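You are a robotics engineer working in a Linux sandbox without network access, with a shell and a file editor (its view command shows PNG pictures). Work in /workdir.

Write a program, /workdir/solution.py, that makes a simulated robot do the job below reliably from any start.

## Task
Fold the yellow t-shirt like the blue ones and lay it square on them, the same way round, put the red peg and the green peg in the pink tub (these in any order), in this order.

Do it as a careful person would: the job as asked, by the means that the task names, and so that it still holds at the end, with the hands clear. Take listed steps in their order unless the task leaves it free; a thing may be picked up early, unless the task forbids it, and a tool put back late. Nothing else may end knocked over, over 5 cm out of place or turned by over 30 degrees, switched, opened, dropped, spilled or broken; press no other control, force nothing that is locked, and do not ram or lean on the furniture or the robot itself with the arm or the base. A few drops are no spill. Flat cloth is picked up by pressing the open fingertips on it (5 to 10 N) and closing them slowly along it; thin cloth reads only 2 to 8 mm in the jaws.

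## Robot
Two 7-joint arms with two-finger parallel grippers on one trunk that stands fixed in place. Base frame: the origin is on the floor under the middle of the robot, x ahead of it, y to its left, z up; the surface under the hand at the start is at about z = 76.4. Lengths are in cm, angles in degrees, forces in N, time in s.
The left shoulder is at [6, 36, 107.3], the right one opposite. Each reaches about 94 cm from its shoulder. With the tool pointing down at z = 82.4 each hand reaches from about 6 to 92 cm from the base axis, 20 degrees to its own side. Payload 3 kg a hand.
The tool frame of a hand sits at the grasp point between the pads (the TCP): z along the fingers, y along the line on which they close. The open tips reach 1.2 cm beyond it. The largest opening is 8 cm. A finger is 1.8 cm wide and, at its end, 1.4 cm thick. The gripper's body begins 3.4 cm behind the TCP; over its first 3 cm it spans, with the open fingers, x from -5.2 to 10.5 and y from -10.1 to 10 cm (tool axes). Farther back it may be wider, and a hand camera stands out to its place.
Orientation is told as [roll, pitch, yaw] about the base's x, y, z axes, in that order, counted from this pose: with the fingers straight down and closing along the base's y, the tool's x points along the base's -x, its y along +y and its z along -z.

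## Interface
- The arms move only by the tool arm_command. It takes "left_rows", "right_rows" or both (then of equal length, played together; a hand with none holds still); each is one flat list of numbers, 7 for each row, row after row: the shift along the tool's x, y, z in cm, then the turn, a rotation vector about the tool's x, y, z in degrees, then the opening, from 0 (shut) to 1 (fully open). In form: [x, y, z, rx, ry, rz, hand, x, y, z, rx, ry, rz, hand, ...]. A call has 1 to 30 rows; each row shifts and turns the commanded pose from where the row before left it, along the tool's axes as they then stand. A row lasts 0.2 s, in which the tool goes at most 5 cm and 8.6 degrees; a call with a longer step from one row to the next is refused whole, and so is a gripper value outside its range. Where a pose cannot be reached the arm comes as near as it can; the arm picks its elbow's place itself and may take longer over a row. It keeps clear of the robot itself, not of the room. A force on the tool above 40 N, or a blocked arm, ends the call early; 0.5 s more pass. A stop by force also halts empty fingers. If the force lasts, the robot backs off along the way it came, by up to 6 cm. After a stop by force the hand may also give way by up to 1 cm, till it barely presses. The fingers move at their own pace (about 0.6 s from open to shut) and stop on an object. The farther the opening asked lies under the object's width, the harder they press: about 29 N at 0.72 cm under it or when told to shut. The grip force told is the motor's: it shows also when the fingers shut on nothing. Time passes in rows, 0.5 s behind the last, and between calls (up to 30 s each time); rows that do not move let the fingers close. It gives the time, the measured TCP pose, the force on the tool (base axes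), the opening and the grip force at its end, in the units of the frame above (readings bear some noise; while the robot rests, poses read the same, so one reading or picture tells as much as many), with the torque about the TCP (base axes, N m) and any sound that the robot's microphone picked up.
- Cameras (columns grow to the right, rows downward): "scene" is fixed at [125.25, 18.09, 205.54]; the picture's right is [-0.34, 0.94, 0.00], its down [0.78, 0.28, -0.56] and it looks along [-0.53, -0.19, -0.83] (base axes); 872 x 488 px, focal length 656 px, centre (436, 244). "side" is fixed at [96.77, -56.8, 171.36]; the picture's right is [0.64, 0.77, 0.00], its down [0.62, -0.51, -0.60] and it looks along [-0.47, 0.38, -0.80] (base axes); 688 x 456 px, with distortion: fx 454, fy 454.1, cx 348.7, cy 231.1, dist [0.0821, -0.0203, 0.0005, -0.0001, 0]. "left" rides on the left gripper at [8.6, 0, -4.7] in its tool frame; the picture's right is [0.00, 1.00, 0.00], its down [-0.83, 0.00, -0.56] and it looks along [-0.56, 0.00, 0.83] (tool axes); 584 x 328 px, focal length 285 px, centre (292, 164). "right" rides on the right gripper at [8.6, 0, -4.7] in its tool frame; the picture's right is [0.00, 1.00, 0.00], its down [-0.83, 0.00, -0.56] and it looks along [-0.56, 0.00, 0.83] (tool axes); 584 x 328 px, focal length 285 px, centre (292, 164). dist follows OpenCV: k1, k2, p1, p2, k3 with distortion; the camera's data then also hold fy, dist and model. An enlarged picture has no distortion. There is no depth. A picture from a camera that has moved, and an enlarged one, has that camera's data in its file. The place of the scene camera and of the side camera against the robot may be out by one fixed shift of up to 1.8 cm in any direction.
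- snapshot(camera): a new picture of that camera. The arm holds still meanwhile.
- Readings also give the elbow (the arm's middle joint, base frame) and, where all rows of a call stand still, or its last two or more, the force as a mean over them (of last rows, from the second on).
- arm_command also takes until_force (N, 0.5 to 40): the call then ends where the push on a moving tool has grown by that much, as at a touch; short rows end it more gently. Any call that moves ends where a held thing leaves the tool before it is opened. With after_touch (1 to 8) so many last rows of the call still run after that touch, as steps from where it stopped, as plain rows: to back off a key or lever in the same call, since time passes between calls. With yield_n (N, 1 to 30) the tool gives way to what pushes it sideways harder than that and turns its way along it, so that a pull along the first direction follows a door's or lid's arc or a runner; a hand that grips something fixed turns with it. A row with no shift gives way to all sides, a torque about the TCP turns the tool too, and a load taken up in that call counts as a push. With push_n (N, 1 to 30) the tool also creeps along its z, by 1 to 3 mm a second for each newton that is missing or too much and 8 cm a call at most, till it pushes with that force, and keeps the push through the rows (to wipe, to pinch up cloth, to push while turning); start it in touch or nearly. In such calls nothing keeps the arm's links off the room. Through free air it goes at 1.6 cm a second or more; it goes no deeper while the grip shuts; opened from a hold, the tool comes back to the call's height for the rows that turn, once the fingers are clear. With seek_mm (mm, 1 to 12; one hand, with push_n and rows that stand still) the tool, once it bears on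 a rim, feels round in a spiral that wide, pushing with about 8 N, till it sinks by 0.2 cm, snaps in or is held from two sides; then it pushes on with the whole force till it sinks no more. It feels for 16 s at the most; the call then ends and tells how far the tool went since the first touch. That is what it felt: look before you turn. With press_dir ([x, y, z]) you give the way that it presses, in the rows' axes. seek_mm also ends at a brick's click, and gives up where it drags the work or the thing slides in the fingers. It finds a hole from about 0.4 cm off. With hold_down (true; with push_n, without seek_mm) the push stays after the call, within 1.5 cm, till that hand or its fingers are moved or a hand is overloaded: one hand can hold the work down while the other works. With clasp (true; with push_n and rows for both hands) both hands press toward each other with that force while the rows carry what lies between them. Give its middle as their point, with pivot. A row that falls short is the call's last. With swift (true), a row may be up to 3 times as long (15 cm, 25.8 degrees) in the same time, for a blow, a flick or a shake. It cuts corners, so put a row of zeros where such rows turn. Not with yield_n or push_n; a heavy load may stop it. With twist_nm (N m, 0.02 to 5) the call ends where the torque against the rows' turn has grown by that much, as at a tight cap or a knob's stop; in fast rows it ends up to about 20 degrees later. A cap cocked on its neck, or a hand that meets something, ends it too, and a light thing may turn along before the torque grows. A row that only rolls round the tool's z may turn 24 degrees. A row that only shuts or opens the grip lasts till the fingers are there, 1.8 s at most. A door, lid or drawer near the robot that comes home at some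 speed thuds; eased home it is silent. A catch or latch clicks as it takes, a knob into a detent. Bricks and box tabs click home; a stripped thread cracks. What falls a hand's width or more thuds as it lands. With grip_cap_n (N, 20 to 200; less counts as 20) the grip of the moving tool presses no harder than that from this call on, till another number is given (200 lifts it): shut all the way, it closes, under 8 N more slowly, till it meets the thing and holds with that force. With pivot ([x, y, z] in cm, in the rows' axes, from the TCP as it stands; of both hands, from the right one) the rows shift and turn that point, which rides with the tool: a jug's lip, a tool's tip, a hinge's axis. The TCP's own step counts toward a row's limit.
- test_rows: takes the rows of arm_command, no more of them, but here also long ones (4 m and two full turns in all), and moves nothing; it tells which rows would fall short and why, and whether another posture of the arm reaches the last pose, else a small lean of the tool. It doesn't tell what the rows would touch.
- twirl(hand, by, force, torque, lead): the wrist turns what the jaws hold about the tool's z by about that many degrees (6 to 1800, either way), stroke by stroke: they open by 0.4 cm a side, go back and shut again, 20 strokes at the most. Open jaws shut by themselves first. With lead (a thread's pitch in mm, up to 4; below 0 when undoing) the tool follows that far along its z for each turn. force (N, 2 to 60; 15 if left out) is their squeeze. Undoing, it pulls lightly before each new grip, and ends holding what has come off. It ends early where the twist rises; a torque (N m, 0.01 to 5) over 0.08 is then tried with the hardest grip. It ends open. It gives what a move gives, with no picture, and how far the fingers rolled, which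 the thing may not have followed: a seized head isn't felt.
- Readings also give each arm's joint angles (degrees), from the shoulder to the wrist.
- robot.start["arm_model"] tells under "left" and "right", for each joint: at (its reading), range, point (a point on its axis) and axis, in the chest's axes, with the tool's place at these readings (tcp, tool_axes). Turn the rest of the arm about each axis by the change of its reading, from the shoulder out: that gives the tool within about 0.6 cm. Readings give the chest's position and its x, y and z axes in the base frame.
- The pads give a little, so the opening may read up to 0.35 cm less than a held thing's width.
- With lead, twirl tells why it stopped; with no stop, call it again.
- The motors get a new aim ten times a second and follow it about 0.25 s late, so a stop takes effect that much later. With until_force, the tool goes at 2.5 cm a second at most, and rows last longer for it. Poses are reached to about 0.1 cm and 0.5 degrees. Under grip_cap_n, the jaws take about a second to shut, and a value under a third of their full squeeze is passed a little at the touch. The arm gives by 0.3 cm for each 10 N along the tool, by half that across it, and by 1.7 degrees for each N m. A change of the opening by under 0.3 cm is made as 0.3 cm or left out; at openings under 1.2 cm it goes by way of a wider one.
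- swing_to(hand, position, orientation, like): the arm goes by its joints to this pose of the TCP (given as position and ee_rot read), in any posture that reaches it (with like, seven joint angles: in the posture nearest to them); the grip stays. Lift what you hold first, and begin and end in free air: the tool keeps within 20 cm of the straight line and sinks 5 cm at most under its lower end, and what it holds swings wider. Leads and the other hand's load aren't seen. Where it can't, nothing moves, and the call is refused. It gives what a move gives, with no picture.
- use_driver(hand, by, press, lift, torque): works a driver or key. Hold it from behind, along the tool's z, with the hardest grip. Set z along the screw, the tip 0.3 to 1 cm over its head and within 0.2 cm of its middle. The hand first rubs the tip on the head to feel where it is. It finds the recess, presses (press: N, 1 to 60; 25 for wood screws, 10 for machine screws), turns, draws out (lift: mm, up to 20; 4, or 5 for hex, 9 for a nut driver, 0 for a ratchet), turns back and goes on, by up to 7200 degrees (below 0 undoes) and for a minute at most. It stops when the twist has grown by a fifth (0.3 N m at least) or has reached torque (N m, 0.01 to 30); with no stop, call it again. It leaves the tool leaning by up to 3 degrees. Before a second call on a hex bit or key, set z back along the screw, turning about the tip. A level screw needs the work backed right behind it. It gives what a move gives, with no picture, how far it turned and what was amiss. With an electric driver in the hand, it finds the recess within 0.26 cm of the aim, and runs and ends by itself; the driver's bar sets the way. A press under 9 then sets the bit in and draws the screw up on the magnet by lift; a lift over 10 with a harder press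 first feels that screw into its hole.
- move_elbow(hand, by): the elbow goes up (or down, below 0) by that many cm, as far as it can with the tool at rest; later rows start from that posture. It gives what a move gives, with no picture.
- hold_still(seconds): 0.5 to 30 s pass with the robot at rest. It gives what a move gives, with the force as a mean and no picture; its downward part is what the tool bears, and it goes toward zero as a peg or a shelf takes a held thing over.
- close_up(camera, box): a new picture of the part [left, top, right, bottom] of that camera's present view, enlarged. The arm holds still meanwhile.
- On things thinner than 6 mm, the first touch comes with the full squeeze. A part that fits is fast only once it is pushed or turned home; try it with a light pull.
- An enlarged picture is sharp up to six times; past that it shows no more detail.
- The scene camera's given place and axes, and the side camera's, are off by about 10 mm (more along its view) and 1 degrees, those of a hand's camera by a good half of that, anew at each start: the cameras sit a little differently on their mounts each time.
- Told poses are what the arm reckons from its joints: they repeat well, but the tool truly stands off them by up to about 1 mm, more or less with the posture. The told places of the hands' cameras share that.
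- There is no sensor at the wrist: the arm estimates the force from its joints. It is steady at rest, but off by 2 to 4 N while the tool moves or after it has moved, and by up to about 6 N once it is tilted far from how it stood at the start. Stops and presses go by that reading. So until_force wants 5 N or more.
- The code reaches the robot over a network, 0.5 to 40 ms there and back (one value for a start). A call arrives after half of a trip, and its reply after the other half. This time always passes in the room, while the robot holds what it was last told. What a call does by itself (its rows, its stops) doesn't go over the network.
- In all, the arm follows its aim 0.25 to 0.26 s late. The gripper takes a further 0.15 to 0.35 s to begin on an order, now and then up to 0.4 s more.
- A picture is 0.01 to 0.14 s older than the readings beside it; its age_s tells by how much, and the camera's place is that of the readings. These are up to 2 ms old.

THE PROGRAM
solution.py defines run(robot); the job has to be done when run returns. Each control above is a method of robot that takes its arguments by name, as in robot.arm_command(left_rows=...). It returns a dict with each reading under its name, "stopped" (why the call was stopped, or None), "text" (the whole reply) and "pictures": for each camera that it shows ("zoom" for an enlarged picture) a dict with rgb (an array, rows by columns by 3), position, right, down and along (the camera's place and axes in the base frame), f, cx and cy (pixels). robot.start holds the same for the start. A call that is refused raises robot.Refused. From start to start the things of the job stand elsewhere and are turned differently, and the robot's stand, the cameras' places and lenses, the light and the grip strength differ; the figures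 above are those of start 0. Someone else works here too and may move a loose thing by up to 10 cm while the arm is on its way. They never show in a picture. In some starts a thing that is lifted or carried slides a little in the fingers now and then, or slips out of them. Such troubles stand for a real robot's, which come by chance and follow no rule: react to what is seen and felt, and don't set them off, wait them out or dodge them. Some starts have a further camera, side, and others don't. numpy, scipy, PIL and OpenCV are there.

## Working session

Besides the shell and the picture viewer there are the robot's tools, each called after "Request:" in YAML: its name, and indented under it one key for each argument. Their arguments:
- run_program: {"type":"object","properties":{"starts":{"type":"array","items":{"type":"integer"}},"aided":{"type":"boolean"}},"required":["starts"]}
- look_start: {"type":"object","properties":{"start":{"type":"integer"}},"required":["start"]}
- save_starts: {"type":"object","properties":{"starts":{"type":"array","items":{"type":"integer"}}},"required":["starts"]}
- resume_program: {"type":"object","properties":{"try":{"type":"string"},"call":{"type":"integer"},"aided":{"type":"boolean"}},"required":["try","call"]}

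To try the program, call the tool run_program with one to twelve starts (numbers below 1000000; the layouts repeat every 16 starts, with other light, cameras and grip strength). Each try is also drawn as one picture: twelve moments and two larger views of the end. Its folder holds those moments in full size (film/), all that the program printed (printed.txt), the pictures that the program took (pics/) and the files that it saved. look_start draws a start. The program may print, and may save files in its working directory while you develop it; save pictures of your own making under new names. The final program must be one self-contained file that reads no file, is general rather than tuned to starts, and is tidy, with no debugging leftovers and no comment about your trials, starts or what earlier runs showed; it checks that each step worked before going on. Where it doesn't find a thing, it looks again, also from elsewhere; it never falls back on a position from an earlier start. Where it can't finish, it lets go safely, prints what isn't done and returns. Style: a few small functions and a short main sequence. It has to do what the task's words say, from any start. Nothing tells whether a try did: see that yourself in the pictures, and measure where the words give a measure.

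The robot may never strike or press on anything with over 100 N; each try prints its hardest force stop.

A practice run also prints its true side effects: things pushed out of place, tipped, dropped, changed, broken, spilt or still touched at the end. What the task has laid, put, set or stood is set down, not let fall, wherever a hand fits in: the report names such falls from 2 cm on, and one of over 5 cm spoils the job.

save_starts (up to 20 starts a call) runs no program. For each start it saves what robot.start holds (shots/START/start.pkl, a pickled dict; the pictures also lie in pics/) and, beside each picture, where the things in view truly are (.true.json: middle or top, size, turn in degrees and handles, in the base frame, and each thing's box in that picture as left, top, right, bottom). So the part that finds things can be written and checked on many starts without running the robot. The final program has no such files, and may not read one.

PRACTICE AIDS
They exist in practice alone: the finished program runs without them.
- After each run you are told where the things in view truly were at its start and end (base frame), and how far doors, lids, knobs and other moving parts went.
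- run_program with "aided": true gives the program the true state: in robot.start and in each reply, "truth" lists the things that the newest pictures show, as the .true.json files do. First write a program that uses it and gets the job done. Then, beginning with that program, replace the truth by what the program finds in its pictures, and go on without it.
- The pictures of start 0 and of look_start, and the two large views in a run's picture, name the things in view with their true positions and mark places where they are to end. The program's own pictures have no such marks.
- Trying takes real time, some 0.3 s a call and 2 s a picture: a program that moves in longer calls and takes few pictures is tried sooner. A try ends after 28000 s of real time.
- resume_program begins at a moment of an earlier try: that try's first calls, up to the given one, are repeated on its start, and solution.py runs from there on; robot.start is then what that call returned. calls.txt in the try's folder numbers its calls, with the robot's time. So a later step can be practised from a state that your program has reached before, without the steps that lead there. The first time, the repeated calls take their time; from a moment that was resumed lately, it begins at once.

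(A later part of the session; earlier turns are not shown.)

View /workdir/v/m.png

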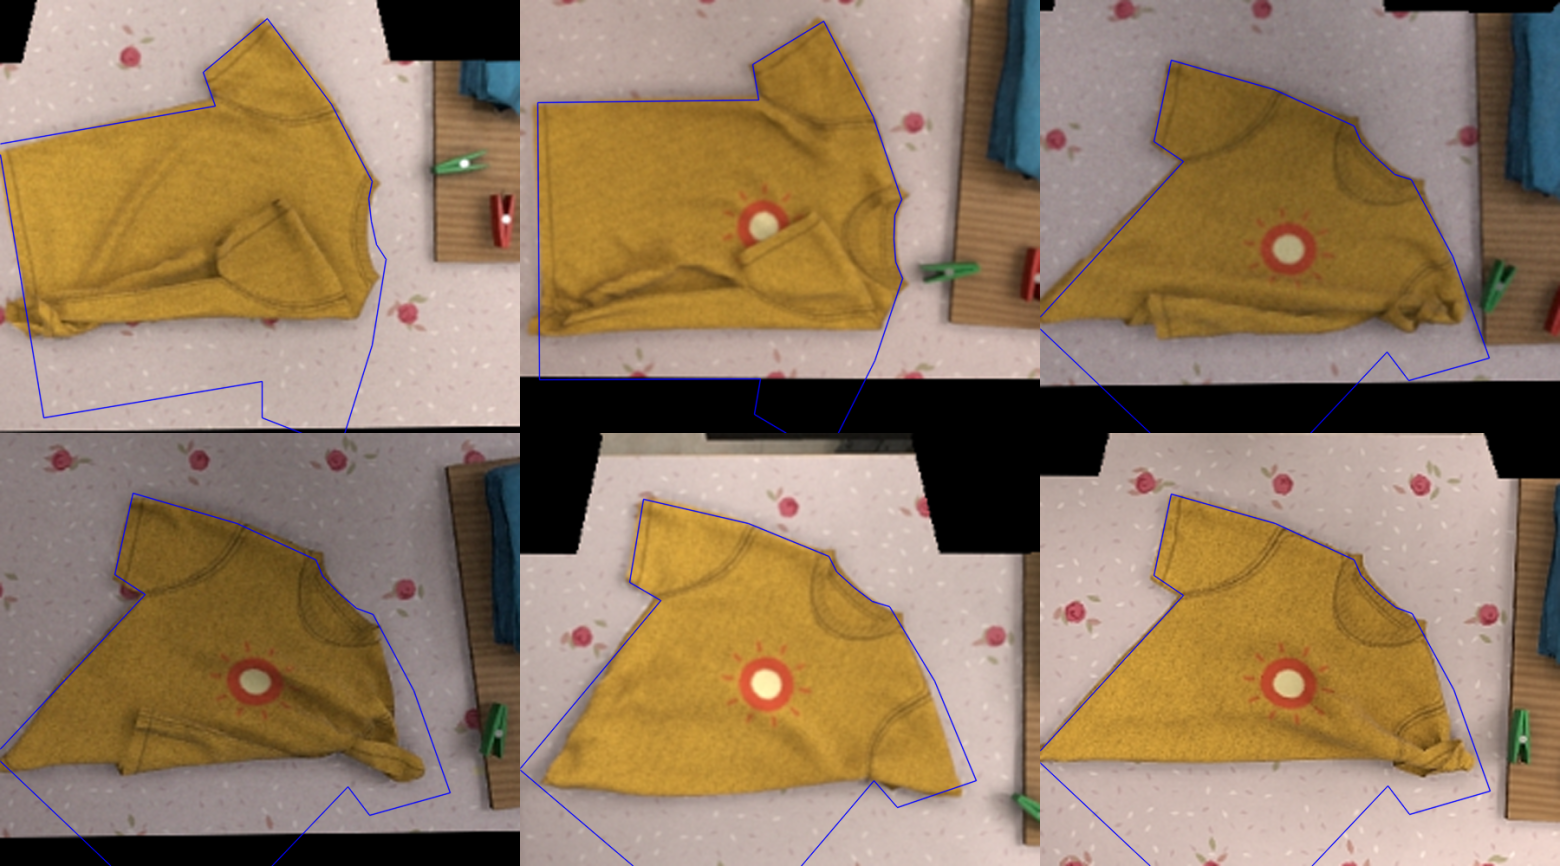

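```bash
cd /workdir; ls; wc -l src/*.py; cat src/a_base.py
```

```text
__pycache__
big.py
build.py
cache
core.py
core_old.py
dev.py
exp.py
lib.py
log.txt
mock.py
mont.py
motion.py
pics
queue.json
rep.sh
runs
sheet.py
shots
solution.py
src
src_014
start0
v
vis.py
x1.py
x2.py
  390 src/a_base.py
  112 src/b_room.py
  274 src/c_shirt.py
  113 src/d_pegs.py
  889 total
"""Fold the yellow t-shirt onto the blue pile, then put the two pegs into the pink tub.

Lengths are in cm, angles in degrees, heights above the table. A pose is
[x, y, z, yaw, lean x, lean y]; the lean is the way the fingers point off the vertical.
A leg maps hands to poses and may also give the "grip" (cm) and the "step" (cm a row).
"""
from itertools import combinations, islice, product

import cv2
import numpy as np
from numpy.linalg import norm
from scipy import ndimage
from scipy.optimize import least_squares
from scipy.spatial.transform import Rotation
import sys; sys.path.insert(0, "/workdir"); import dev  # dev

HANDS = ("left", "right")
SIDE = {"left": 1, "right": -1}
SHOULDER = {hand: np.array([6.0, 36.0 * SIDE[hand], 107.3]) for hand in HANDS}
CAMERA = np.array([8.6, 0, -4.7])
TABLE = 76.4
TIP = 1.2
PILE_HEIGHT = 5.0
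TUB_RIM, TUB_FLOOR = 4.9, 1.2
BODY = np.array([(x, y, -3.4) for x in np.linspace(-5.2, 10.5, 12) for y in np.linspace(-10.1, 10.1, 15)
                 if x < 5.2 or abs(y) < 5] + [(7 * np.cos(a), 7 * np.sin(a), -13) for a in np.arange(0, 6.2, 0.4)])

CELL = 0.25
ORIGIN = np.array([10.0, -110.0])
GRID = ORIGIN + CELL * np.stack(np.mgrid[:380, :800], -1)
LOOKOUTS = ((55, -20), (55, 35), (50, -65), (72, -30), (72, 30))


class Trouble(Exception):
    """A step did not work out."""


# ---------------------------------------------------------------- geometry

def unit(v):
    return np.asarray(v, float) / (norm(v) + 1e-9)


def heading(v):
    return np.degrees(np.arctan2(v[1], v[0]))


def toward(angle):
    return np.array([np.cos(np.radians(angle)), np.sin(np.radians(angle))])


def wrap(angle, period=360):
    return (angle + period / 2) % period - period / 2


def pose(xy, height, yaw, lean=(0, 0)):
    return np.array([xy[0], xy[1], TABLE + height, yaw, *lean], float)


def raised(p, height):
    return pose(p, height, p[3], p[4:])


def tilt(lean):
    return Rotation.from_rotvec([lean[1], -lean[0], 0], degrees=True).as_matrix()


def axes(p):
    return tilt(p[4:]) @ Rotation.from_euler("z", p[3], degrees=True).as_matrix() @ np.diag([-1.0, 1.0, -1.0])


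def drawn_back(p, rise):
    """The pose moved back along the fingers until it is so much higher."""
    fingers = axes(p)[:, 2]
    return p + [*(fingers * rise / fingers[2]), 0, 0, 0]


def bearing(hand, xy):
    return heading(xy[:2] - SHOULDER[hand][:2])


def mid_yaw(hand, xy):
    """The yaw at which the wrist is in the middle of its range."""
    return bearing(hand, xy) - 45 * SIDE[hand]


def easy_yaw(hand, xy, yaw):
    return mid_yaw(hand, xy) + wrap(yaw - mid_yaw(hand, xy))


def by_distance(xy):
    return sorted(HANDS, key=lambda hand: norm(xy[:2] - SHOULDER[hand][:2]))


def stretch(hand, p):
    """Distance from the shoulder to the wrist."""
    fingers = axes(p)[:, 2]
    flange = p[:3] - SHOULDER[hand] - 21 * fingers
    return norm(flange - 8.8 * unit(flange - (flange @ fingers) * fingers))


def eased(hand, p, level_jaws=False):
    """The pose turned and leant just so far that the arm is neither twisted, stretched nor cramped."""
    twist = p[3] - mid_yaw(hand, p)
    p = p - [0, 0, 0, np.sign(twist) * np.clip(abs(twist) - 150, 0, 30), 0, 0]
    out = toward(bearing(hand, p))
    if level_jaws:
        out = toward(p[3]) * np.sign(toward(p[3]) @ out)
    out = out if stretch(hand, p) > 45 else -out
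    for lean in range(0, 19 if level_jaws else 61, 2):
        leant = p + [0, 0, 0, 0, *(lean * out)]
        if 21 < stretch(hand, leant) < 69:
            break
    return leant


def parked(hand):
    return pose((36, 50 * SIDE[hand]), 36, -70 * SIDE[hand])


def view_pose(hand, xy, height, turn=0, lean=29):
    """The pose that puts the hand's camera over xy; at the usual lean it looks straight down."""
    yaw = np.clip((turn - 180) * SIDE[hand], mid_yaw(hand, xy) - 135, mid_yaw(hand, xy) + 135)
    p = pose(xy, height, yaw, -lean * toward(yaw))
    p[:3] -= axes(p) @ CAMERA
    return p


# ---------------------------------------------------------------- arms

class Arms:
    """Moves the hands through legs and takes pictures with their cameras."""

    def __init__(self, robot):
        self.robot, self.state = robot, robot.start
        self.grip = {hand: 1.0 for hand in HANDS}
        self.mount = {hand: np.zeros(6) for hand in HANDS}

    def opening(self, hand):
        return self.state[hand + "_opening"]

    def pose(self, hand):
        turn = Rotation.from_euler("xyz", self.state[hand + "_ee_rot"], degrees=True).as_matrix()
        lean = -unit(turn[:2, 2]) * np.degrees(np.arccos(min(1, turn[2, 2])))
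        position = np.array(self.state[hand + "_position"])
        wrist = bearing(hand, position) + SIDE[hand] * self.state[hand + "_joint angles"][6]
        return np.array([*position, wrist + wrap(heading((tilt(lean).T @ turn)[:, 0]) - wrist), *lean])

    def rows(self, legs, coarse=False):
        """The command rows for the legs, and the poses in which they end."""
        hands = [hand for hand in HANDS if any(hand in leg for leg in legs)]
        now, grip, rows = {h: self.pose(h) for h in hands}, dict(self.grip), {h: [] for h in hands}
        for leg in legs:
            goal = {h: leg.get(h, now[h]) for h in hands}
            step, turn = (400, 90) if coarse else (leg.get("step", 4.8), 7.8)
            count = 1 + int(max(max(norm(d[:3]) / step, norm(d[3:]) / turn) for d in (goal[h] - now[h] for h in hands)))
            for hand in hands:
                if hand in leg and "grip" in leg:
                    grip[hand] = leg["grip"] / 8
                path = np.linspace(now[hand], goal[hand], count + 1)
                for a, b in zip(path, path[1:]):
                    twist = Rotation.from_matrix(axes(a).T @ axes(b)).as_rotvec(degrees=True)
                    rows[hand].append([*(axes(a).T @ (b - a)[:3]), *twist, grip[hand]])
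            now = goal
        return rows, now

    def reaches(self, legs):
        rows = {hand + "_rows": np.ravel(r).tolist() for hand, r in self.rows(legs, coarse=True)[0].items()}
        try:
            return "short" not in self.robot.test_rows(**rows)["text"]
        except self.robot.Refused:
            return False

    def send(self, rows, **options):
        """Play the rows; tells whether they ran to their end."""
        for first in range(0, max(map(len, rows.values())), 30):
            flat = {hand + "_rows": np.ravel(r[first:first + 30]).tolist() for hand, r in rows.items()}
            self.state = self.robot.arm_command(**flat, **options)
            self.grip.update({hand: flat[hand + "_rows"][-1] for hand in rows})
            if self.state["stopped"] or "out of reach" in self.state["text"]:
                return False
        return True

    def follow(self, legs):
        rows, goal = self.rows(legs)
        self.send(rows)
        if any(norm((self.pose(hand) - goal[hand])[:3]) > 2 for hand in goal):
            raise Trouble(self.state["stopped"] or "a pose was out of reach")

    def touch(self, hand, goal):
        """Go slowly toward the goal until the hand meets something, then ease off."""
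        rows = self.rows([{hand: goal, "step": 0.3}])[0]
        if not self.send(rows, until_force=5):
            self.follow([{hand: drawn_back(self.pose(hand), 0.35)}])

    def jaws(self, hands, opening):
        self.send({hand: [[0] * 6 + [opening / 8]] for hand in hands})

    def rise(self):
        return {hand: raised(self.pose(hand), max(16, self.pose(hand)[2] - TABLE)) for hand in HANDS}

    def picture(self, hand):
        """A new picture of the hand's camera, with the open fingers blacked out."""
        picture = corrected(self.robot.snapshot(camera=hand)["pictures"][hand], self.mount[hand])
        rgb, p = np.maximum(picture["rgb"], 1), self.pose(hand)
        for side in (1, -1):
            finger = np.array(list(product((-1.5, 1.7), (3.3 * side, 6.6 * side), (-2, 1.8))))
            outline = cv2.convexHull(project(picture, p[:3] + finger @ axes(p).T).astype(np.int32))
            cv2.fillConvexPoly(rgb, outline, (0, 0, 0))
        return {**picture, "rgb": rgb}

    def look(self, xy, height):
        xy = np.clip(xy, (42, -75), (84, 70))
        hand, other = by_distance(xy)
        self.send(self.rows([self.rise(), {hand: view_pose(hand, xy, height), other: parked(other), "grip": 8}])[0])
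        return self.picture(hand)


# ---------------------------------------------------------------- pictures

def lifted(xy, height):
    return np.insert(np.asarray(xy, float), 2, TABLE + height, axis=-1)


def project(picture, points):
    rays = points - picture["position"]
    scale = picture["f"] / np.maximum(rays @ picture["along"], 1e-3)
    return np.stack([picture["cx"] + scale * (rays @ picture["right"]),
                     picture["cy"] + scale * (rays @ picture["down"])], -1)


def on_table(picture, pixels):
    slopes = (pixels - (picture["cx"], picture["cy"])) / picture["f"]
    rays = picture["along"] + slopes @ np.array([picture["right"], picture["down"]])
    return picture["position"] + rays * (TABLE - picture["position"][2]) / rays[:, 2:]


def plan_view(picture, height):
    """The picture drawn on GRID at that height; black where nothing is seen."""
    pixels = project(picture, lifted(GRID, height)).astype(np.float32) - 0.5
    return cv2.remap(picture["rgb"], pixels[..., 0], pixels[..., 1], cv2.INTER_LINEAR)


def hsv(rgb):
    smooth = cv2.GaussianBlur(rgb, (0, 0), 0.8).astype(np.float32) / 255
    return np.moveaxis(cv2.cvtColor(smooth, cv2.COLOR_RGB2HSV), -1, 0)


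def morph(mask, operation, radius):
    size = 2 * round(radius / CELL) + 1
    disc = cv2.getStructuringElement(cv2.MORPH_ELLIPSE, (size, size))
    return cv2.morphologyEx(mask.astype(np.uint8), operation, disc) > 0


def blobs(mask, least):
    """The connected parts of at least so many square cm, largest first."""
    _, labels, stats, _ = cv2.connectedComponentsWithStats(mask.astype(np.uint8))
    order = 1 + np.argsort(-stats[1:, 4])
    return [labels == label for label in order if stats[label, 4] * CELL ** 2 >= least]


def largest(mask, least):
    parts = blobs(morph(mask, cv2.MORPH_OPEN, CELL), least)
    return ndimage.binary_fill_holes(parts[0]) if parts else np.zeros_like(mask)


def convex(mask):
    hull = cv2.convexHull(cv2.findNonZero(mask.astype(np.uint8)))
    return cv2.fillConvexPoly(np.zeros(mask.shape, np.uint8), hull, 1) > 0


def coloured(rgb, hue, spread, saturation):
    h, s, v = hsv(rgb)
    return (abs(wrap(h - hue)) < spread) & (s > saturation) & (v > 0.08)


def yellow(rgb):
    h, s, v = hsv(rgb)
    return largest((h > 31) & (h < 58) & (s * h / 60 / (1.001 - s) > 0.85) & (v > 0.1), 40)


def blue(rgb):
    return largest(coloured(rgb, 196, 16, 0.33), 120)


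def pink(rgb):
    return largest(coloured(rgb, 334, 15, 0.6), 25)


def peg_shaped(mask):
    for part in blobs(morph(mask, cv2.MORPH_CLOSE, 0.5), 3):
        _, _, length, width = rectangle(part)
        if 4.5 < length < 7.8 and width < 3.4:
            return part
    return np.zeros_like(mask)


def centre(mask):
    return GRID[mask].mean(0)


def rectangle(mask):
    """Middle, heading of the long side, length and width of the tightest rectangle."""
    middle, sides, angle = cv2.minAreaRect(GRID[mask].astype(np.float32))
    return np.array(middle), wrap(angle + 90 * (sides[1] > sides[0]), 180), max(sides) + CELL, min(sides) + CELL


def depth(mask):
    """Distance from the mask's edge, positive inside."""
    inside = mask.astype(np.uint8)
    cells = cv2.distanceTransform(inside, cv2.DIST_L2, 5) - cv2.distanceTransform(1 - inside, cv2.DIST_L2, 5)
    return CELL * (cells - 0.5 * np.sign(cells))


def sample(field, points):
    cells = (np.atleast_2d(points)[:, :2] - ORIGIN) / CELL
    return ndimage.map_coordinates(field, cells.T, order=1, mode="nearest")


def find(arms, name, detect, guess, distance=58, height=0.3):
    """Plan view and mask of a thing seen whole and from nearly above; searches if it is not at the guess."""
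    for spot, camera_height in [(guess, distance), (guess, 50)] + [(spot, 58) for spot in LOOKOUTS]:
        for _ in range(3):
            rgb = plan_view(arms.look(spot, camera_height), height)
            mask = detect(rgb)
            if not mask.any():
                break
            whole = rgb[morph(mask, cv2.MORPH_DILATE, 0.75)].any(axis=1).all()
            if whole and camera_height == distance and norm(centre(mask) - spot) < distance / 3:
                return rgb, mask
            dev.show("cut", rgb, mask)  # dev
            spot, camera_height = centre(mask), distance
    raise Trouble(f"the {name} was not found")


# ---------------------------------------------------------------- camera mounts

def corrected(picture, mount):
    """The picture with its camera shifted and turned by the error of its mount."""
    told = np.column_stack([picture["right"], picture["down"], picture["along"]])
    right, down, along = (told @ Rotation.from_rotvec(mount[3:], degrees=True).as_matrix()).T
    return {**picture, "position": picture["position"] + told @ mount[:3], "right": right, "down": down, "along": along}


def table_pattern(picture):
    rgb = plan_view(picture, 0)
    grey = np.log(rgb[..., 1].astype(np.float32) + 8)
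    _, s, v = hsv(rgb)
    bare = morph((s < 0.33) & (v > 0.25), cv2.MORPH_CLOSE, 2) & rgb.any(axis=2)
    return cv2.GaussianBlur(grey, (0, 0), 1) - cv2.GaussianBlur(grey, (0, 0), 5), morph(bare, cv2.MORPH_ERODE, 3)


def ties(first, second):
    """Pixels in two pictures that show the same spots of the table."""
    (a, bare_a), (b, bare_b), spots = table_pattern(first), table_pattern(second), []
    corners = cv2.goodFeaturesToTrack(a, 70, 0.003, 12, mask=(bare_a & bare_b).astype(np.uint8))
    for c, r in [] if corners is None else corners[:, 0].astype(int):
        window = b[r - 21:r + 22, c - 21:c + 22]
        if window.shape == (43, 43):
            fit = cv2.matchTemplate(window, a[r - 9:r + 10, c - 9:c + 10], cv2.TM_CCOEFF_NORMED)
            _, score, _, best = cv2.minMaxLoc(cv2.resize(fit, None, fx=5, fy=5, interpolation=cv2.INTER_CUBIC))
            if score > 0.7:
                spots.append((GRID[r, c], GRID[r, c] + CELL * ((np.array(best[::-1]) - 2) / 5 - 12)))
    spots = lifted(np.reshape(spots, (-1, 2, 2)), 0)
    return project(first, spots[:, 0]), project(second, spots[:, 1])


def mount_error(pictures):
    """The mount error that makes the table's pattern agree in all the pictures."""
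    pairs = [(a, b, *ties(a, b)) for a, b in combinations(pictures, 2)]

    def misfit(mount):
        errors = [project(corrected(b, mount), on_table(corrected(a, mount), here)) - there for a, b, here, there in pairs]
        return np.append(0.5 * mount, np.vstack(errors))

    rough = least_squares(misfit, np.zeros(6), loss="soft_l1", f_scale=0.6).x
    dev.log("calib", rough.round(2).tolist(), len(misfit(rough)) // 2, np.median(abs(misfit(rough))))  # dev
    return least_squares(misfit, rough, loss="cauchy", f_scale=0.6).x


def calibrate(arms, spots):
    """Look at a bare spot of the table with each hand from four sides, and note the mount errors."""
    pictures = {hand: [] for hand in spots}
    for height, turn, lean in ((60, 0, 29), (32, 20, 30), (26, 70, 4), (32, 130, 30)):
        back = height * np.tan(np.radians(29 - lean))
        arms.follow([{hand: view_pose(hand, spot - back * toward((turn - 180) * SIDE[hand]), height, turn, lean)
                      for hand, spot in spots.items()}])
        for hand in spots:
            pictures[hand].append(arms.picture(hand))
    arms.mount.update({hand: mount_error(pictures[hand]) for hand in spots})
```

```bash
cd /workdir; cat src/b_room.py; cat src/d_pegs.py
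```

```text
# ---------------------------------------------------------------- the table

class Room:
    """What stands on the table, and the free lane beside the board in which the shirt is handled."""

    def __init__(self):
        self.heights = {}
        self.near = self.lane = self.left = self.tub = self.pile = None

    def note(self, name, mask, height, margin=0.5):
        self.heights[name] = height * morph(mask, cv2.MORPH_DILATE, margin).astype(np.float32)

    def height(self, points, but=()):
        return np.max([sample(field, points) for name, field in self.heights.items() if name not in but], axis=0)

    def clearance(self, p, but=()):
        """How far the gripper's body is above what lies under it."""
        points = p[:3] + BODY @ axes(p).T
        return np.min(points[:, 2] - TABLE - self.height(points, but))

    def bare(self, xy, radius):
        return self.height([xy + radius * toward(angle) for angle in range(0, 360, 20)]).max() < 0.1

    def allows(self, hand, path):
        """Whether the path suits the arm's range and keeps the gripper off the things on the table."""
        bad = [(k, round(p[3] - mid_yaw(hand, p)), round(stretch(hand, p)), round(float(self.clearance(p)), 1), p[:2].round().tolist()) for k, p in enumerate(path) if abs(p[3] - mid_yaw(hand, p)) > 155 or not 18.5 < stretch(hand, p) < 71.5 or self.clearance(p) < 0.5]; dev.why += [(hand[0], *bad[0])] if bad else []  # dev
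        return (all(abs(p[3] - mid_yaw(hand, p)) < 155 and 18.5 < stretch(hand, p) < 71.5 for p in path)
                and all(self.clearance(p) > 0.5 for a, b in zip(path, path[1:]) for p in np.linspace(a, b, 6)))


def red_peg(rgb):
    return peg_shaped(coloured(rgb, 4, 11, 0.58))


def green_peg(rgb):
    return peg_shaped(coloured(rgb, 128, 28, 0.36))


PEGS = {"red peg": red_peg, "green peg": green_peg}


def large_things(rgb):
    """Masks of all that is large and darker or more colourful than the tablecloth, except the shirt."""
    h, s, v = hsv(rgb)
    seen = morph(rgb.any(axis=2), cv2.MORPH_ERODE, 0.5)
    shirt = morph(yellow(rgb) & (h > 34), cv2.MORPH_DILATE, 1)
    other = ((s > 0.38) | (v < 0.5 * np.median(v[seen]))) & seen & ~shirt
    return blobs(morph(morph(other, cv2.MORPH_CLOSE, 0.5), cv2.MORPH_OPEN, 2.5), 30)


def survey(arms):
    """Find the pile, calibrate the hand cameras and map the table."""
    room = Room()
    _, pile = find(arms, "blue pile", blue, (52, 20), height=PILE_HEIGHT)
    room.pile = centre(pile)
    calibrate(arms, {"left": room.pile + (6, 30), "right": room.pile + (6, -42)})
    room.note("pile", pile, PILE_HEIGHT + 0.3)
    tall, board = np.zeros_like(pile), pile.copy()
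    for shift in ((10, -8), (24, -52)):
        picture = arms.look(room.pile + shift, 58)
        rgb = plan_view(picture, 0.8)
        for part in large_things(rgb):
            ahead, aside = centre(part) - room.pile
            if -5 < ahead < 30 and abs(aside) < 15:
                board |= part
            elif ahead > 5 and aside < -60:
                tall |= (GRID[..., 0] > GRID[part][:, 0].min()) & (GRID[..., 1] < GRID[part][:, 1].max())
        for name, detect in PEGS.items():
            if name not in room.heights and detect(rgb).any():
                room.note(name, detect(rgb), 2.4)
        if room.tub is None and pink(rgb).any():
            room.tub = centre(pink(rgb))
            room.note("tub", pink(plan_view(picture, TUB_RIM)), TUB_RIM)
        dev.show("survey", rgb, tall | board, whole=True)  # dev
    room.note("board", convex(board), 0.8)
    room.note("tall", tall, 22, 1.5)
    room.near = GRID[board][:, 0].min() - 3
    room.left = GRID[board][:, 1].min()
    right = GRID[tall][:, 1].max(initial=-200)
    room.lane = min(max(room.left - np.clip(27 + room.left / 5, 24.5, 28), right + 31.5), room.left - 24.5)
    dev.log("room", room.pile, room.near, room.left, right, room.lane, list(room.heights))  # dev
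    return room


def route(hand, spot, onward=(), hover=1):
    """A path down to the spot from above, and on through further poses."""
    return [eased(hand, drawn_back(spot, 11)), drawn_back(spot, hover), spot] + [eased(hand, p) for p in onward]


def legs_of(paths):
    return [dict(zip(paths, poses)) for poses in zip(*paths.values())]


def choose(arms, room, options):
    """For each hand the first of its optional paths that is clear and in reach, or None; idle hands park."""
    fitting = [list(islice((path for path in paths if room.allows(hand, path)), 4)) for hand, paths in options.items()]
    for ranks in sorted(product(*(range(len(paths)) for paths in fitting)), key=sum):
        paths = {hand: fits[rank] for hand, fits, rank in zip(options, fitting, ranks)}
        first, *others = legs_of(paths)
        if arms.reaches([arms.rise(), {**{hand: parked(hand) for hand in HANDS}, **first}, *others]):
            dev.log("   plan", ranks, [(h[0], p[2].round().tolist(), p[-1].round().tolist()) for h, p in paths.items()]); dev.why.clear()  # dev
            return paths
    dev.log("   no plan", list(map(len, fitting)), [list(dict.fromkeys(str(w) for w in dev.why if w[0] == h[0]))[:3] for h, f in zip(options, fitting) if not f]); dev.why.clear()  # dev
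    return None


def approach(arms, paths, gap):
    """Bring the open fingers to just over the spots of the paths."""
    above, over = legs_of(paths)[:2]
    arms.follow([arms.rise(), {**{hand: parked(hand) for hand in HANDS}, **above, "grip": gap}, over])


# ---------------------------------------------------------------- pegs

PEG_GAP = 4.0


def peg_grasps(room, hand, mask):
    """Paths to grasps across the peg whose fingers keep clear of its neighbours, the plainest first."""
    middle, angle, _, _ = rectangle(mask)
    floor = sample(room.heights["board"], middle)[0]
    options = product((0, 15, -15, 30, -30), (0, 12, -12, 24, -24, 34, -34), (0, 1, -1), (0, 180))
    for skew, lean, shift, flip in sorted(options, key=lambda o: abs(o[0]) + abs(o[1]) + 12 * abs(o[2])):
        yaw = easy_yaw(hand, middle, angle + flip + skew)
        grasp = pose(middle + shift * toward(angle), floor + TIP + 0.2, yaw, lean * toward(yaw))
        fingers = [grasp[:2] + along * toward(yaw) + side * (PEG_GAP / 2 + out) * toward(yaw + 90)
                   for along, out, side in product((-0.9, 0.9), (0, 1.4), (1, -1))]
        if room.height(fingers, but=("board",)).max() < 0.5:
            yield route(hand, grasp, hover=2)


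def take_peg(arms, room, name):
    """Pick the peg up; gives the hand, and the way from its fingers to the peg's middle along its yaw."""
    rgb, mask = find(arms, name, PEGS[name], room.places[name], 26, 1.8)
    room.places[name] = centre(mask)
    room.heights.pop(name, None)
    dev.log("   peg", name, rectangle(mask)); dev.show("peg", rgb, mask)  # dev
    choices = (choose(arms, room, {hand: peg_grasps(room, hand, mask)}) for hand in by_distance(room.tub))
    paths = next(filter(None, choices), None)
    if not paths:
        raise Trouble(f"the {name} cannot be reached")
    (hand, (*_, grasp)), = paths.items()
    approach(arms, paths, PEG_GAP)
    arms.touch(hand, drawn_back(grasp, -1.2))
    arms.jaws([hand], 0)
    arms.follow([{hand: drawn_back(arms.pose(hand), 6), "step": 2.5}])
    if not 0.7 < arms.opening(hand) < 2.6:
        raise Trouble(f"the {name} is not in the fingers")
    return hand, (rectangle(mask)[0] - grasp[:2]) @ toward(grasp[3])


def set_in_tub(arms, room, hand, offset):
    """Lower the held peg into the tub until it touches, across a peg that already lies there."""
    def paths():
        for yaw in sorted(range(-180, 180, 10), key=lambda yaw: -abs(wrap(yaw - room.last_peg, 180))):
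            low = eased(hand, pose(room.tub - offset * toward(yaw), TUB_FLOOR + TIP + 0.2, easy_yaw(hand, room.tub, yaw)), True)
            yield [eased(hand, raised(arms.pose(hand), 12)), eased(hand, drawn_back(low, 9.5)), drawn_back(low, 4.5), low]

    chosen = choose(arms, room, {hand: paths()})
    if not chosen:
        raise Trouble("the tub cannot be reached")
    *way, low = chosen[hand]
    arms.follow([{hand: p} for p in way])
    arms.touch(hand, drawn_back(low, -0.4))
    if arms.pose(hand)[2] > TABLE + TUB_RIM + 0.6:
        raise Trouble("the peg met the tub's rim")
    arms.jaws([hand], arms.opening(hand) + 1)
    arms.follow([{hand: drawn_back(arms.pose(hand), 7), "step": 2.5}])
    room.last_peg = low[3]


def pegs_in_tub(arms, room):
    """Look into the tub; gives the names of the pegs seen in it."""
    rgb, tub = find(arms, "pink tub", pink, room.tub, 26, TUB_RIM)
    room.tub = centre(tub)
    room.note("tub", tub, TUB_RIM, 0.25)
    inside = norm(GRID - room.tub, axis=-1) < 3.8
    masks = {"red peg": coloured(rgb, 4, 11, 0.55), "green peg": rgb[..., 1] > rgb[..., 0]}
    areas = {name: (mask & inside).sum() * CELL ** 2 for name, mask in masks.items()}
    dev.log("   tub", room.tub, rectangle(tub), areas)  # dev
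    dev.show("tub", rgb, tub)  # dev
    return [name for name in PEGS if areas[name] > 1]


def stow_pegs(arms, room):
    room.last_peg = 25
    room.places = {name: centre(room.heights[name] > 0) if name in room.heights else room.tub for name in PEGS}
    for _ in range(8):
        stowed = pegs_in_tub(arms, room)
        left = [name for name in PEGS if name not in stowed]
        if not left:
            return
        try:
            set_in_tub(arms, room, *take_peg(arms, room, left[0]))
        except Trouble as trouble:
            dev.log("TROUBLE", trouble)  # dev
            let_go(arms, room)
    raise Trouble("a peg would not go into the tub")


# ---------------------------------------------------------------- the job

def let_go(arms, room):
    """Bring down whatever the hands hold, open them and lift them clear."""
    holding = [hand for hand in HANDS if arms.grip[hand] == 0 and arms.opening(hand) >= 0.1]
    low = {}
    for hand in holding:
        p = arms.pose(hand)
        low[hand] = drawn_back(p, -max(0, min(room.clearance(p) - 2, p[2] - TABLE - room.height(p)[0] - 3)))
    if low:
        arms.send(arms.rows([low])[0])
    arms.jaws(HANDS, 3.2)
    arms.send(arms.rows([arms.rise()])[0])


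def run(robot):
    robot = dev.Spy(robot)  # dev
    arms = Arms(robot)
    room = survey(arms)
    fold_shirt(arms, room)
    if dev.late(): return  # dev
    stow_pegs(arms, room)
    arms.follow([arms.rise(), {hand: parked(hand) for hand in HANDS}])
```

```bash
cd /workdir; cat src/c_shirt.py
```

```text
# ---------------------------------------------------------------- the shirt's shape
# Shirt coordinates are (across from the middle, down from the neck). A lie is
# (x, y, heading of the collar, side), where side tells which half counts as positive across.

HALF = np.array([(0, 1.6), (2.7, 1.3), (5.2, 0.1), (14.1, 4), (25.1, 9.7), (20.3, 17.9), (16.1, 17.2), (16, 42.7), (0, 42.7)])
OUTLINE = np.vstack([HALF, HALF[-2:0:-1] * (-1, 1)])
RIM = np.vstack([np.linspace(a, b, int(norm(b - a)), endpoint=False) for a, b in zip(OUTLINE, np.roll(OUTLINE, -1, 0))])
PRINT = (0, 16)
SIDE_FOLD = 9.2
CROSS_FOLD = 22.3


def shirt_axes(lie):
    return np.array([lie[3] * toward(lie[2] + 90), -toward(lie[2])])


def placed(points, lie):
    return lie[:2] + np.asarray(points, float) @ shirt_axes(lie)


def local(points, lie):
    return (points - lie[:2]) @ shirt_axes(lie).T


def side_kernel(side, step, reach):
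    """Weights that reward cloth just inside, and bare table just outside, the outline of one side."""
    down, across = step * np.mgrid[-reach:reach + 1, -reach:reach + 1]
    shape = np.zeros(down.shape, np.uint8)
    cv2.fillPoly(shape, [np.round(((OUTLINE - (0, 20)) / step + reach) * 16).astype(np.int32)], 1, shift=4)
    inside = step * (ndimage.distance_transform_edt(shape) - ndimage.distance_transform_edt(1 - shape))
    weights = np.select([inside > 2.5, inside > 0, inside > -2.5], [0.15, 1, -1]) * (down < 14) * (side * across < 6)
    return (weights / np.where(weights > 0, weights[weights > 0].sum(), -weights[weights < 0].sum())).astype(np.float32)


def match_side(mask, side):
    """Score and lie of the best fit of collar, shoulder, sleeve and seam of one side."""
    corner = np.maximum(np.argwhere(mask).min(0) - 40, 0)
    end = np.argwhere(mask).max(0) + 40
    small = mask[corner[0]:end[0]:2, corner[1]:end[1]:2].astype(np.float32)
    kernel, fits = side_kernel(side, 2 * CELL, 64), []
    for angle in range(0, 360, 4):
        turned = cv2.warpAffine(kernel, cv2.getRotationMatrix2D((64, 64), angle + 180, 1), kernel.shape)
        _, score, _, best = cv2.minMaxLoc(cv2.filter2D(small, -1, turned, borderType=cv2.BORDER_CONSTANT))
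        neck = ORIGIN + CELL * (corner + 2 * np.array(best[::-1])) + 20 * toward(angle)
        fits.append((score, *neck, angle))
    score, *start = max(fits)
    field, rim = depth(mask), RIM[RIM[:, 0] > -5]
    best = least_squares(lambda s: sample(field, placed(rim, np.append(s, side))), start, loss="cauchy", f_scale=0.7, diff_step=1e-4)
    return score, np.append(best.x, side)


class Shirt:
    """One look at the shirt."""

    def __init__(self, arms, guess):
        self.rgb, self.mask = find(arms, "yellow t-shirt", yellow, guess)
        self.field, self.centre = depth(self.mask), centre(self.mask)

    def sides(self):
        """Scores and lies of both sides, the better first; the side nearer the robot is favoured."""
        fits = [match_side(self.mask, side) for side in (1, -1)]
        dev.log("   sides", [(round(s, 2), lie.round(1).tolist(), round(float(self.misfit(lie)), 1), self.shows_print(lie)) for s, lie in fits])  # dev
        return sorted(fits, key=lambda fit: 0.04 * shirt_axes(fit[1])[0, 0] - fit[0])

    def misfit(self, lie):
        """How far neck, shoulder, seam and hem of this side are from lying flat."""
        rim = RIM[(RIM[:, 0] > -4) & (RIM[:, 0] < 16.4) & ((RIM[:, 1] < 6) | (RIM[:, 1] > 22))]
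        return np.sort(abs(sample(self.field, placed(rim, lie))))[-4]

    def shows_print(self, lie):
        red = coloured(self.rgb, 8, 14, 0.5) & self.mask
        return bool(red.sum() * CELL ** 2 > 2 and norm(local(centre(red), lie) - PRINT) < 6)

    def tips(self):
        hull = cv2.convexHull(GRID[self.mask].astype(np.float32))
        return cv2.approxPolyDP(hull, 1.5, True)[:, 0].astype(float)

    def pinch_point(self, target, yaw):
        """The point nearest the target at which both fingertips come down on cloth."""
        points, jaw = GRID[self.mask][::2], 2.2 * toward(yaw + 90)
        room = np.min([sample(self.field, points + jaw), sample(self.field, points - jaw), sample(self.field, points) - 1.3], axis=0)
        return points[np.argmin(norm(points - target, axis=1) + 3 * np.maximum(0, 0.4 - room))]


# ---------------------------------------------------------------- handling cloth

def pinch(arms, spots, bite, drift):
    """Press the open fingertips on the cloth and close them slowly along it, drifting aside meanwhile."""
    for closing in (7, 11):
        rows = {}
        for hand, p in spots.items():
            slide = axes(p).T @ np.append(drift, 0) / closing
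            rows[hand] = [[0, 0, 0, 0, 0, 0, bite / 8]] * 10
            rows[hand] += [[*slide[:2], 0.02, 0, 0, 0, gap / 8] for gap in np.linspace(bite, 0, closing + 1)[1:]]
        if not arms.send(rows, push_n=8):
            arms.jaws(spots, 0)
        spots = {hand: p for hand, p in spots.items() if not 0.1 <= arms.opening(hand) < 2.5}
        if not spots:
            return
        dev.log("   PINCH MISSED", list(spots))  # dev
        bite += 1
        over = {hand: drawn_back(p, 1.5) for hand, p in spots.items()}
        arms.follow([over, {**over, "grip": bite}])
    raise Trouble("a pinch took no cloth")


def move_cloth(arms, room, choices, steps, bite=3.4, drift=(0, 0)):
    """Pinch the cloth, carry it along the first workable choice of paths and let go; gives those paths, or None."""
    paths = next(filter(None, (choose(arms, room, options) for options in choices)), None)
    if paths:
        approach(arms, paths, bite)
        spots, *onward = legs_of(paths)[2:]
        pinch(arms, spots, bite, drift)
        arms.follow([{**leg, "step": step} for leg, step in zip(onward, steps)])
        dev.scene(arms)  # dev
        arms.jaws(paths, 3.2)
    return paths


def trail(arms, room, shirt, tip):
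    """Lift the shirt by one tip until it hangs free and lay it out across the lane."""
    end = np.array([max(room.near + 13, 39), room.left - 10])
    heap = np.clip(900 / (shirt.mask.sum() * CELL ** 2) - 1, 0, 1.5)

    def paths(hand):
        for turn, end_yaw in product((0, 180, 45, -45, 90, -90), (90, -90)):
            yaw = easy_yaw(hand, tip, heading(shirt.centre - tip) + turn)
            point = shirt.pinch_point(tip, yaw)
            spot = eased(hand, pose(point, room.height(point)[0] + heap + 1.5, yaw), True)
            yield route(hand, spot, [raised(spot, 30), pose(end - (0, 53), 53, end_yaw), pose(end, 3.5, end_yaw)])

    if not move_cloth(arms, room, ({hand: paths(hand)} for hand in ("right", "left")), (4.8, 4.8, 4.8)):
        raise Trouble("the t-shirt is out of reach")


def hang(arms, room, points, span, profile, places, skews=(0,), aparts=(0, -8, 10)):
    """Pinch the shirt at a left and a right point and take it, hanging between the hands, through the profile.

    The profile lists (ahead, height, stretch, step) from a place, which is the middle and the heading of the held line.
    Gives the points at which the shirt was let go, or None if no place is in reach.
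    """
    held = heading(points[0] - points[1])

    def paths(hand, middle, line):
        point, out = points[HANDS.index(hand)], SIDE[hand] * toward(line)
        for skew, flip, apart in product(skews, (0, 180) if span > 25 else (0,), aparts):
            yaw = easy_yaw(hand, point, held + 180 * (hand == "left") + flip + skew)
            spot = eased(hand, pose(point, 1.5, yaw, apart * (1 - flip / 90) * toward(yaw)), True)
            yield route(hand, spot, [raised(spot, 14)] + [
                pose(middle + ahead * toward(line - 90) + out * (span + stretch) / 2, height, yaw + wrap(line - held) - skew, -apart * out)
                for ahead, height, stretch, _ in profile])

    choices = ({hand: paths(hand, *place) for hand in HANDS} for place in places)
    done = move_cloth(arms, room, choices, [4.8] + [step for *_, step in profile])
    return done and [path[-1][:2] for path in done.values()]


def lay_out(arms, room, points, drop, span):
    """Hold the shirt taut by two points and lay it down moving away from the robot; tells whether it could."""
    T = dev.P.get("T", 2.5)  # dev
    profile = [(3 - drop, drop + 3, T, 4.8), (-10 - drop, drop + 2, T, 2.5), (5 - drop, drop - 7, T, 3), (-3, 4, T, 3.5), (0, 2.6, 0.7, 2)]
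    places = [(np.array([min(max(room.near, 26) + drop + ahead, 72 + ahead), room.lane + shift]), line)
              for ahead, line, shift in product((7, 3), (90, 102, 78, 114, 66), (0, -2.5, -5))]
    places = [(middle, line) for middle, line in places if room.bare(middle + span / 2 * toward(line), 4.5)]
    ends = hang(arms, room, sorted(points, key=lambda point: -point[1]), span, profile, places, (0, 25, -25, 50, -50))
    room.held = ends or room.held
    return bool(ends)


def hold_tips(arms, room, shirt, least):
    """Spread the shirt by the two tips farthest apart, other than those it was last held by."""
    for a, b in sorted(combinations(shirt.tips(), 2), key=lambda pair: -norm(pair[0] - pair[1]))[:6]:
        if norm(a - b) > least and not all(any(norm(tip - old) < 9 for old in room.held) for tip in (a, b)):
            points = [shirt.pinch_point(tip, heading(a - b)) for tip in (a, b)]
            dev.show("tips", shirt.rgb, shirt.mask, pts=points)  # dev
            if lay_out(arms, room, points, 30, norm(points[0] - points[1]) - 1):
                return True
    return False


def hold_side(arms, room, shirt, lie):
    """Spread the shirt by a shoulder and the hem corner of the same side."""
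    corner = min(shirt.tips(), key=lambda tip: norm(local(tip, lie) - (18, 46)))
    for shoulder in ((12, 5), (9, 3.8), (5.5, 2.8)):
        points = [shirt.pinch_point(target, lie[2]) for target in (placed(shoulder, lie), corner)]
        dev.show("side", shirt.rgb, shirt.mask, [placed(OUTLINE, lie)], points)  # dev
        if lay_out(arms, room, points, 25.5 + shoulder[0], max(norm(points[0] - points[1]), 30)):
            return True
    return False


def lane_middle(room):
    return np.array([max(room.near, 26) + 23, room.lane])


def spread(arms, room, guess):
    """Work the shirt until it lies face up, collar to the left, with its near side flat; gives that look and lie."""
    trails = 0
    for _ in range(14):
        if dev.late(): break  # dev
        shirt, guess = Shirt(arms, guess), lane_middle(room)
        if abs(shirt.centre[1] - room.lane) > 22:
            tip = min(shirt.tips(), key=lambda tip: abs(tip[1] - room.lane))
        else:
            score, lie = shirt.sides()[0]
            wrong_way = score > 0.72 and lie[3] < 0
            if score > 0.6 and lie[3] > 0 and shirt.misfit(lie) < 2.2 and shirt.shows_print(lie) and shirt_axes(lie)[0, 0] < 0:
                return shirt, lie
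            if not wrong_way and (score > 0.72 and hold_side(arms, room, shirt, lie) or hold_tips(arms, room, shirt, 44 if trails < 2 else 36)):
                trails = 0
                continue
            tip = placed(HALF[4], lie) if wrong_way else max(shirt.tips(), key=lambda tip: -tip[1] if trails else norm(tip - shirt.centre))
        dev.show("trail", shirt.rgb, shirt.mask, pts=[tip])  # dev
        trail(arms, room, shirt, tip)
        room.held, trails = [], trails + 1
    raise Trouble("the t-shirt would not lie flat")


# ---------------------------------------------------------------- folding

def fold_sides(arms, room, shirt, lie):
    """Hang the shirt from one fold line, lay its lower side down and the body back over it; gives place and heading."""
    T, H, A, X = dev.P.get("T", 2.5), dev.P.get("H", 18), dev.P.get("A", 19), dev.P.get("X", 10)  # dev
    points = placed([(X, 4.2), (X, 40.3)], lie)
    dev.show("first", shirt.rgb, shirt.mask, [placed(OUTLINE, lie)], points)  # dev
    profile = [(0, 38.5, T, 4.8), (-6, 37.5, T, 2), (A, H, T, 2.5), (2, 3.8, T, 2), (0, 2.6, 0.7, 1.5)]
    places = [(lane_middle(room) + (ahead, shift) - SIDE_FOLD * toward(line - 90), line)
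              for line, ahead, shift in product((60, 72, 84), (0, 4, -4), (0, 2, -3))]
    ends = hang(arms, room, points, norm(points[0] - points[1]), profile, places)
    if not ends:
        raise Trouble("the side folds are out of reach")
    collar = heading(ends[0] - ends[1])
    return np.mean(ends, axis=0) + SIDE_FOLD * toward(collar - 90), collar


def fold_onto_pile(arms, room, guess, collar):
    """Lift the strip by its middle, so that it hangs doubled, and lay it on the pile collar first."""
    _, pile = find(arms, "blue pile", blue, room.pile, 45, PILE_HEIGHT)
    target, facing, pile_length, pile_width = rectangle(pile)
    facing = wrap(facing, 90)
    shirt = Shirt(arms, guess)
    middle, angle, length, width = rectangle(shirt.mask)
    collar += wrap(angle - collar, 180)
    points = placed([(side * (width / 2 - 2.4), CROSS_FOLD - length / 2) for side in (1, -1)], np.array([*middle, collar, 1]))
    dev.log("   strip", middle, collar, length, width, shirt.mask.sum() * CELL ** 2 / length / width, "pile", target, facing, pile_length, pile_width)  # dev
    dev.show("strip", shirt.rgb, shirt.mask, pts=points)  # dev
    if dev.P.get("stop"): return  # dev
    if abs(length - 43) > 5 or abs(width - 2 * SIDE_FOLD) > 5:
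        raise Trouble("the side folds came out crooked")
    top = PILE_HEIGHT + CROSS_FOLD
    profile = [(CROSS_FOLD - 4, top + 4, 0.8, 3), (CROSS_FOLD, top + 1.5, 0.8, 0.8), (2.5, PILE_HEIGHT + 4.2, 0.8, 2), (0, PILE_HEIGHT + 3, 0.3, 1)]
    place = (target - (CROSS_FOLD / 2 - 0.5) * toward(facing), facing + 90)
    if not hang(arms, room, points, width - 4.8, profile, [place], aparts=(10, 15, 19, 4)):
        raise Trouble("the pile is out of reach")
    rgb, mask = find(arms, "yellow t-shirt", yellow, target, 45, PILE_HEIGHT + 1)
    dev.log("   stacked", rectangle(mask), "pile", rectangle(pile))  # dev
    dev.show("stacked", rgb, mask)  # dev
    dev.zoom(arms, "pile", [*target, 82], half=18)  # dev
    room.note("pile", pile | mask, PILE_HEIGHT + 3)


def fold_shirt(arms, room):
    room.held, guess = [], lane_middle(room) - (0, 35)
    for attempt in range(3):
        try:
            return fold_onto_pile(arms, room, *fold_sides(arms, room, *spread(arms, room, guess)))
        except Trouble as trouble:
            dev.log("TROUBLE", trouble)  # dev
            let_go(arms, room)
            guess = lane_middle(room)
            if dev.late(): break  # dev
    dev.log("SHIRT NOT DONE")  # dev
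```

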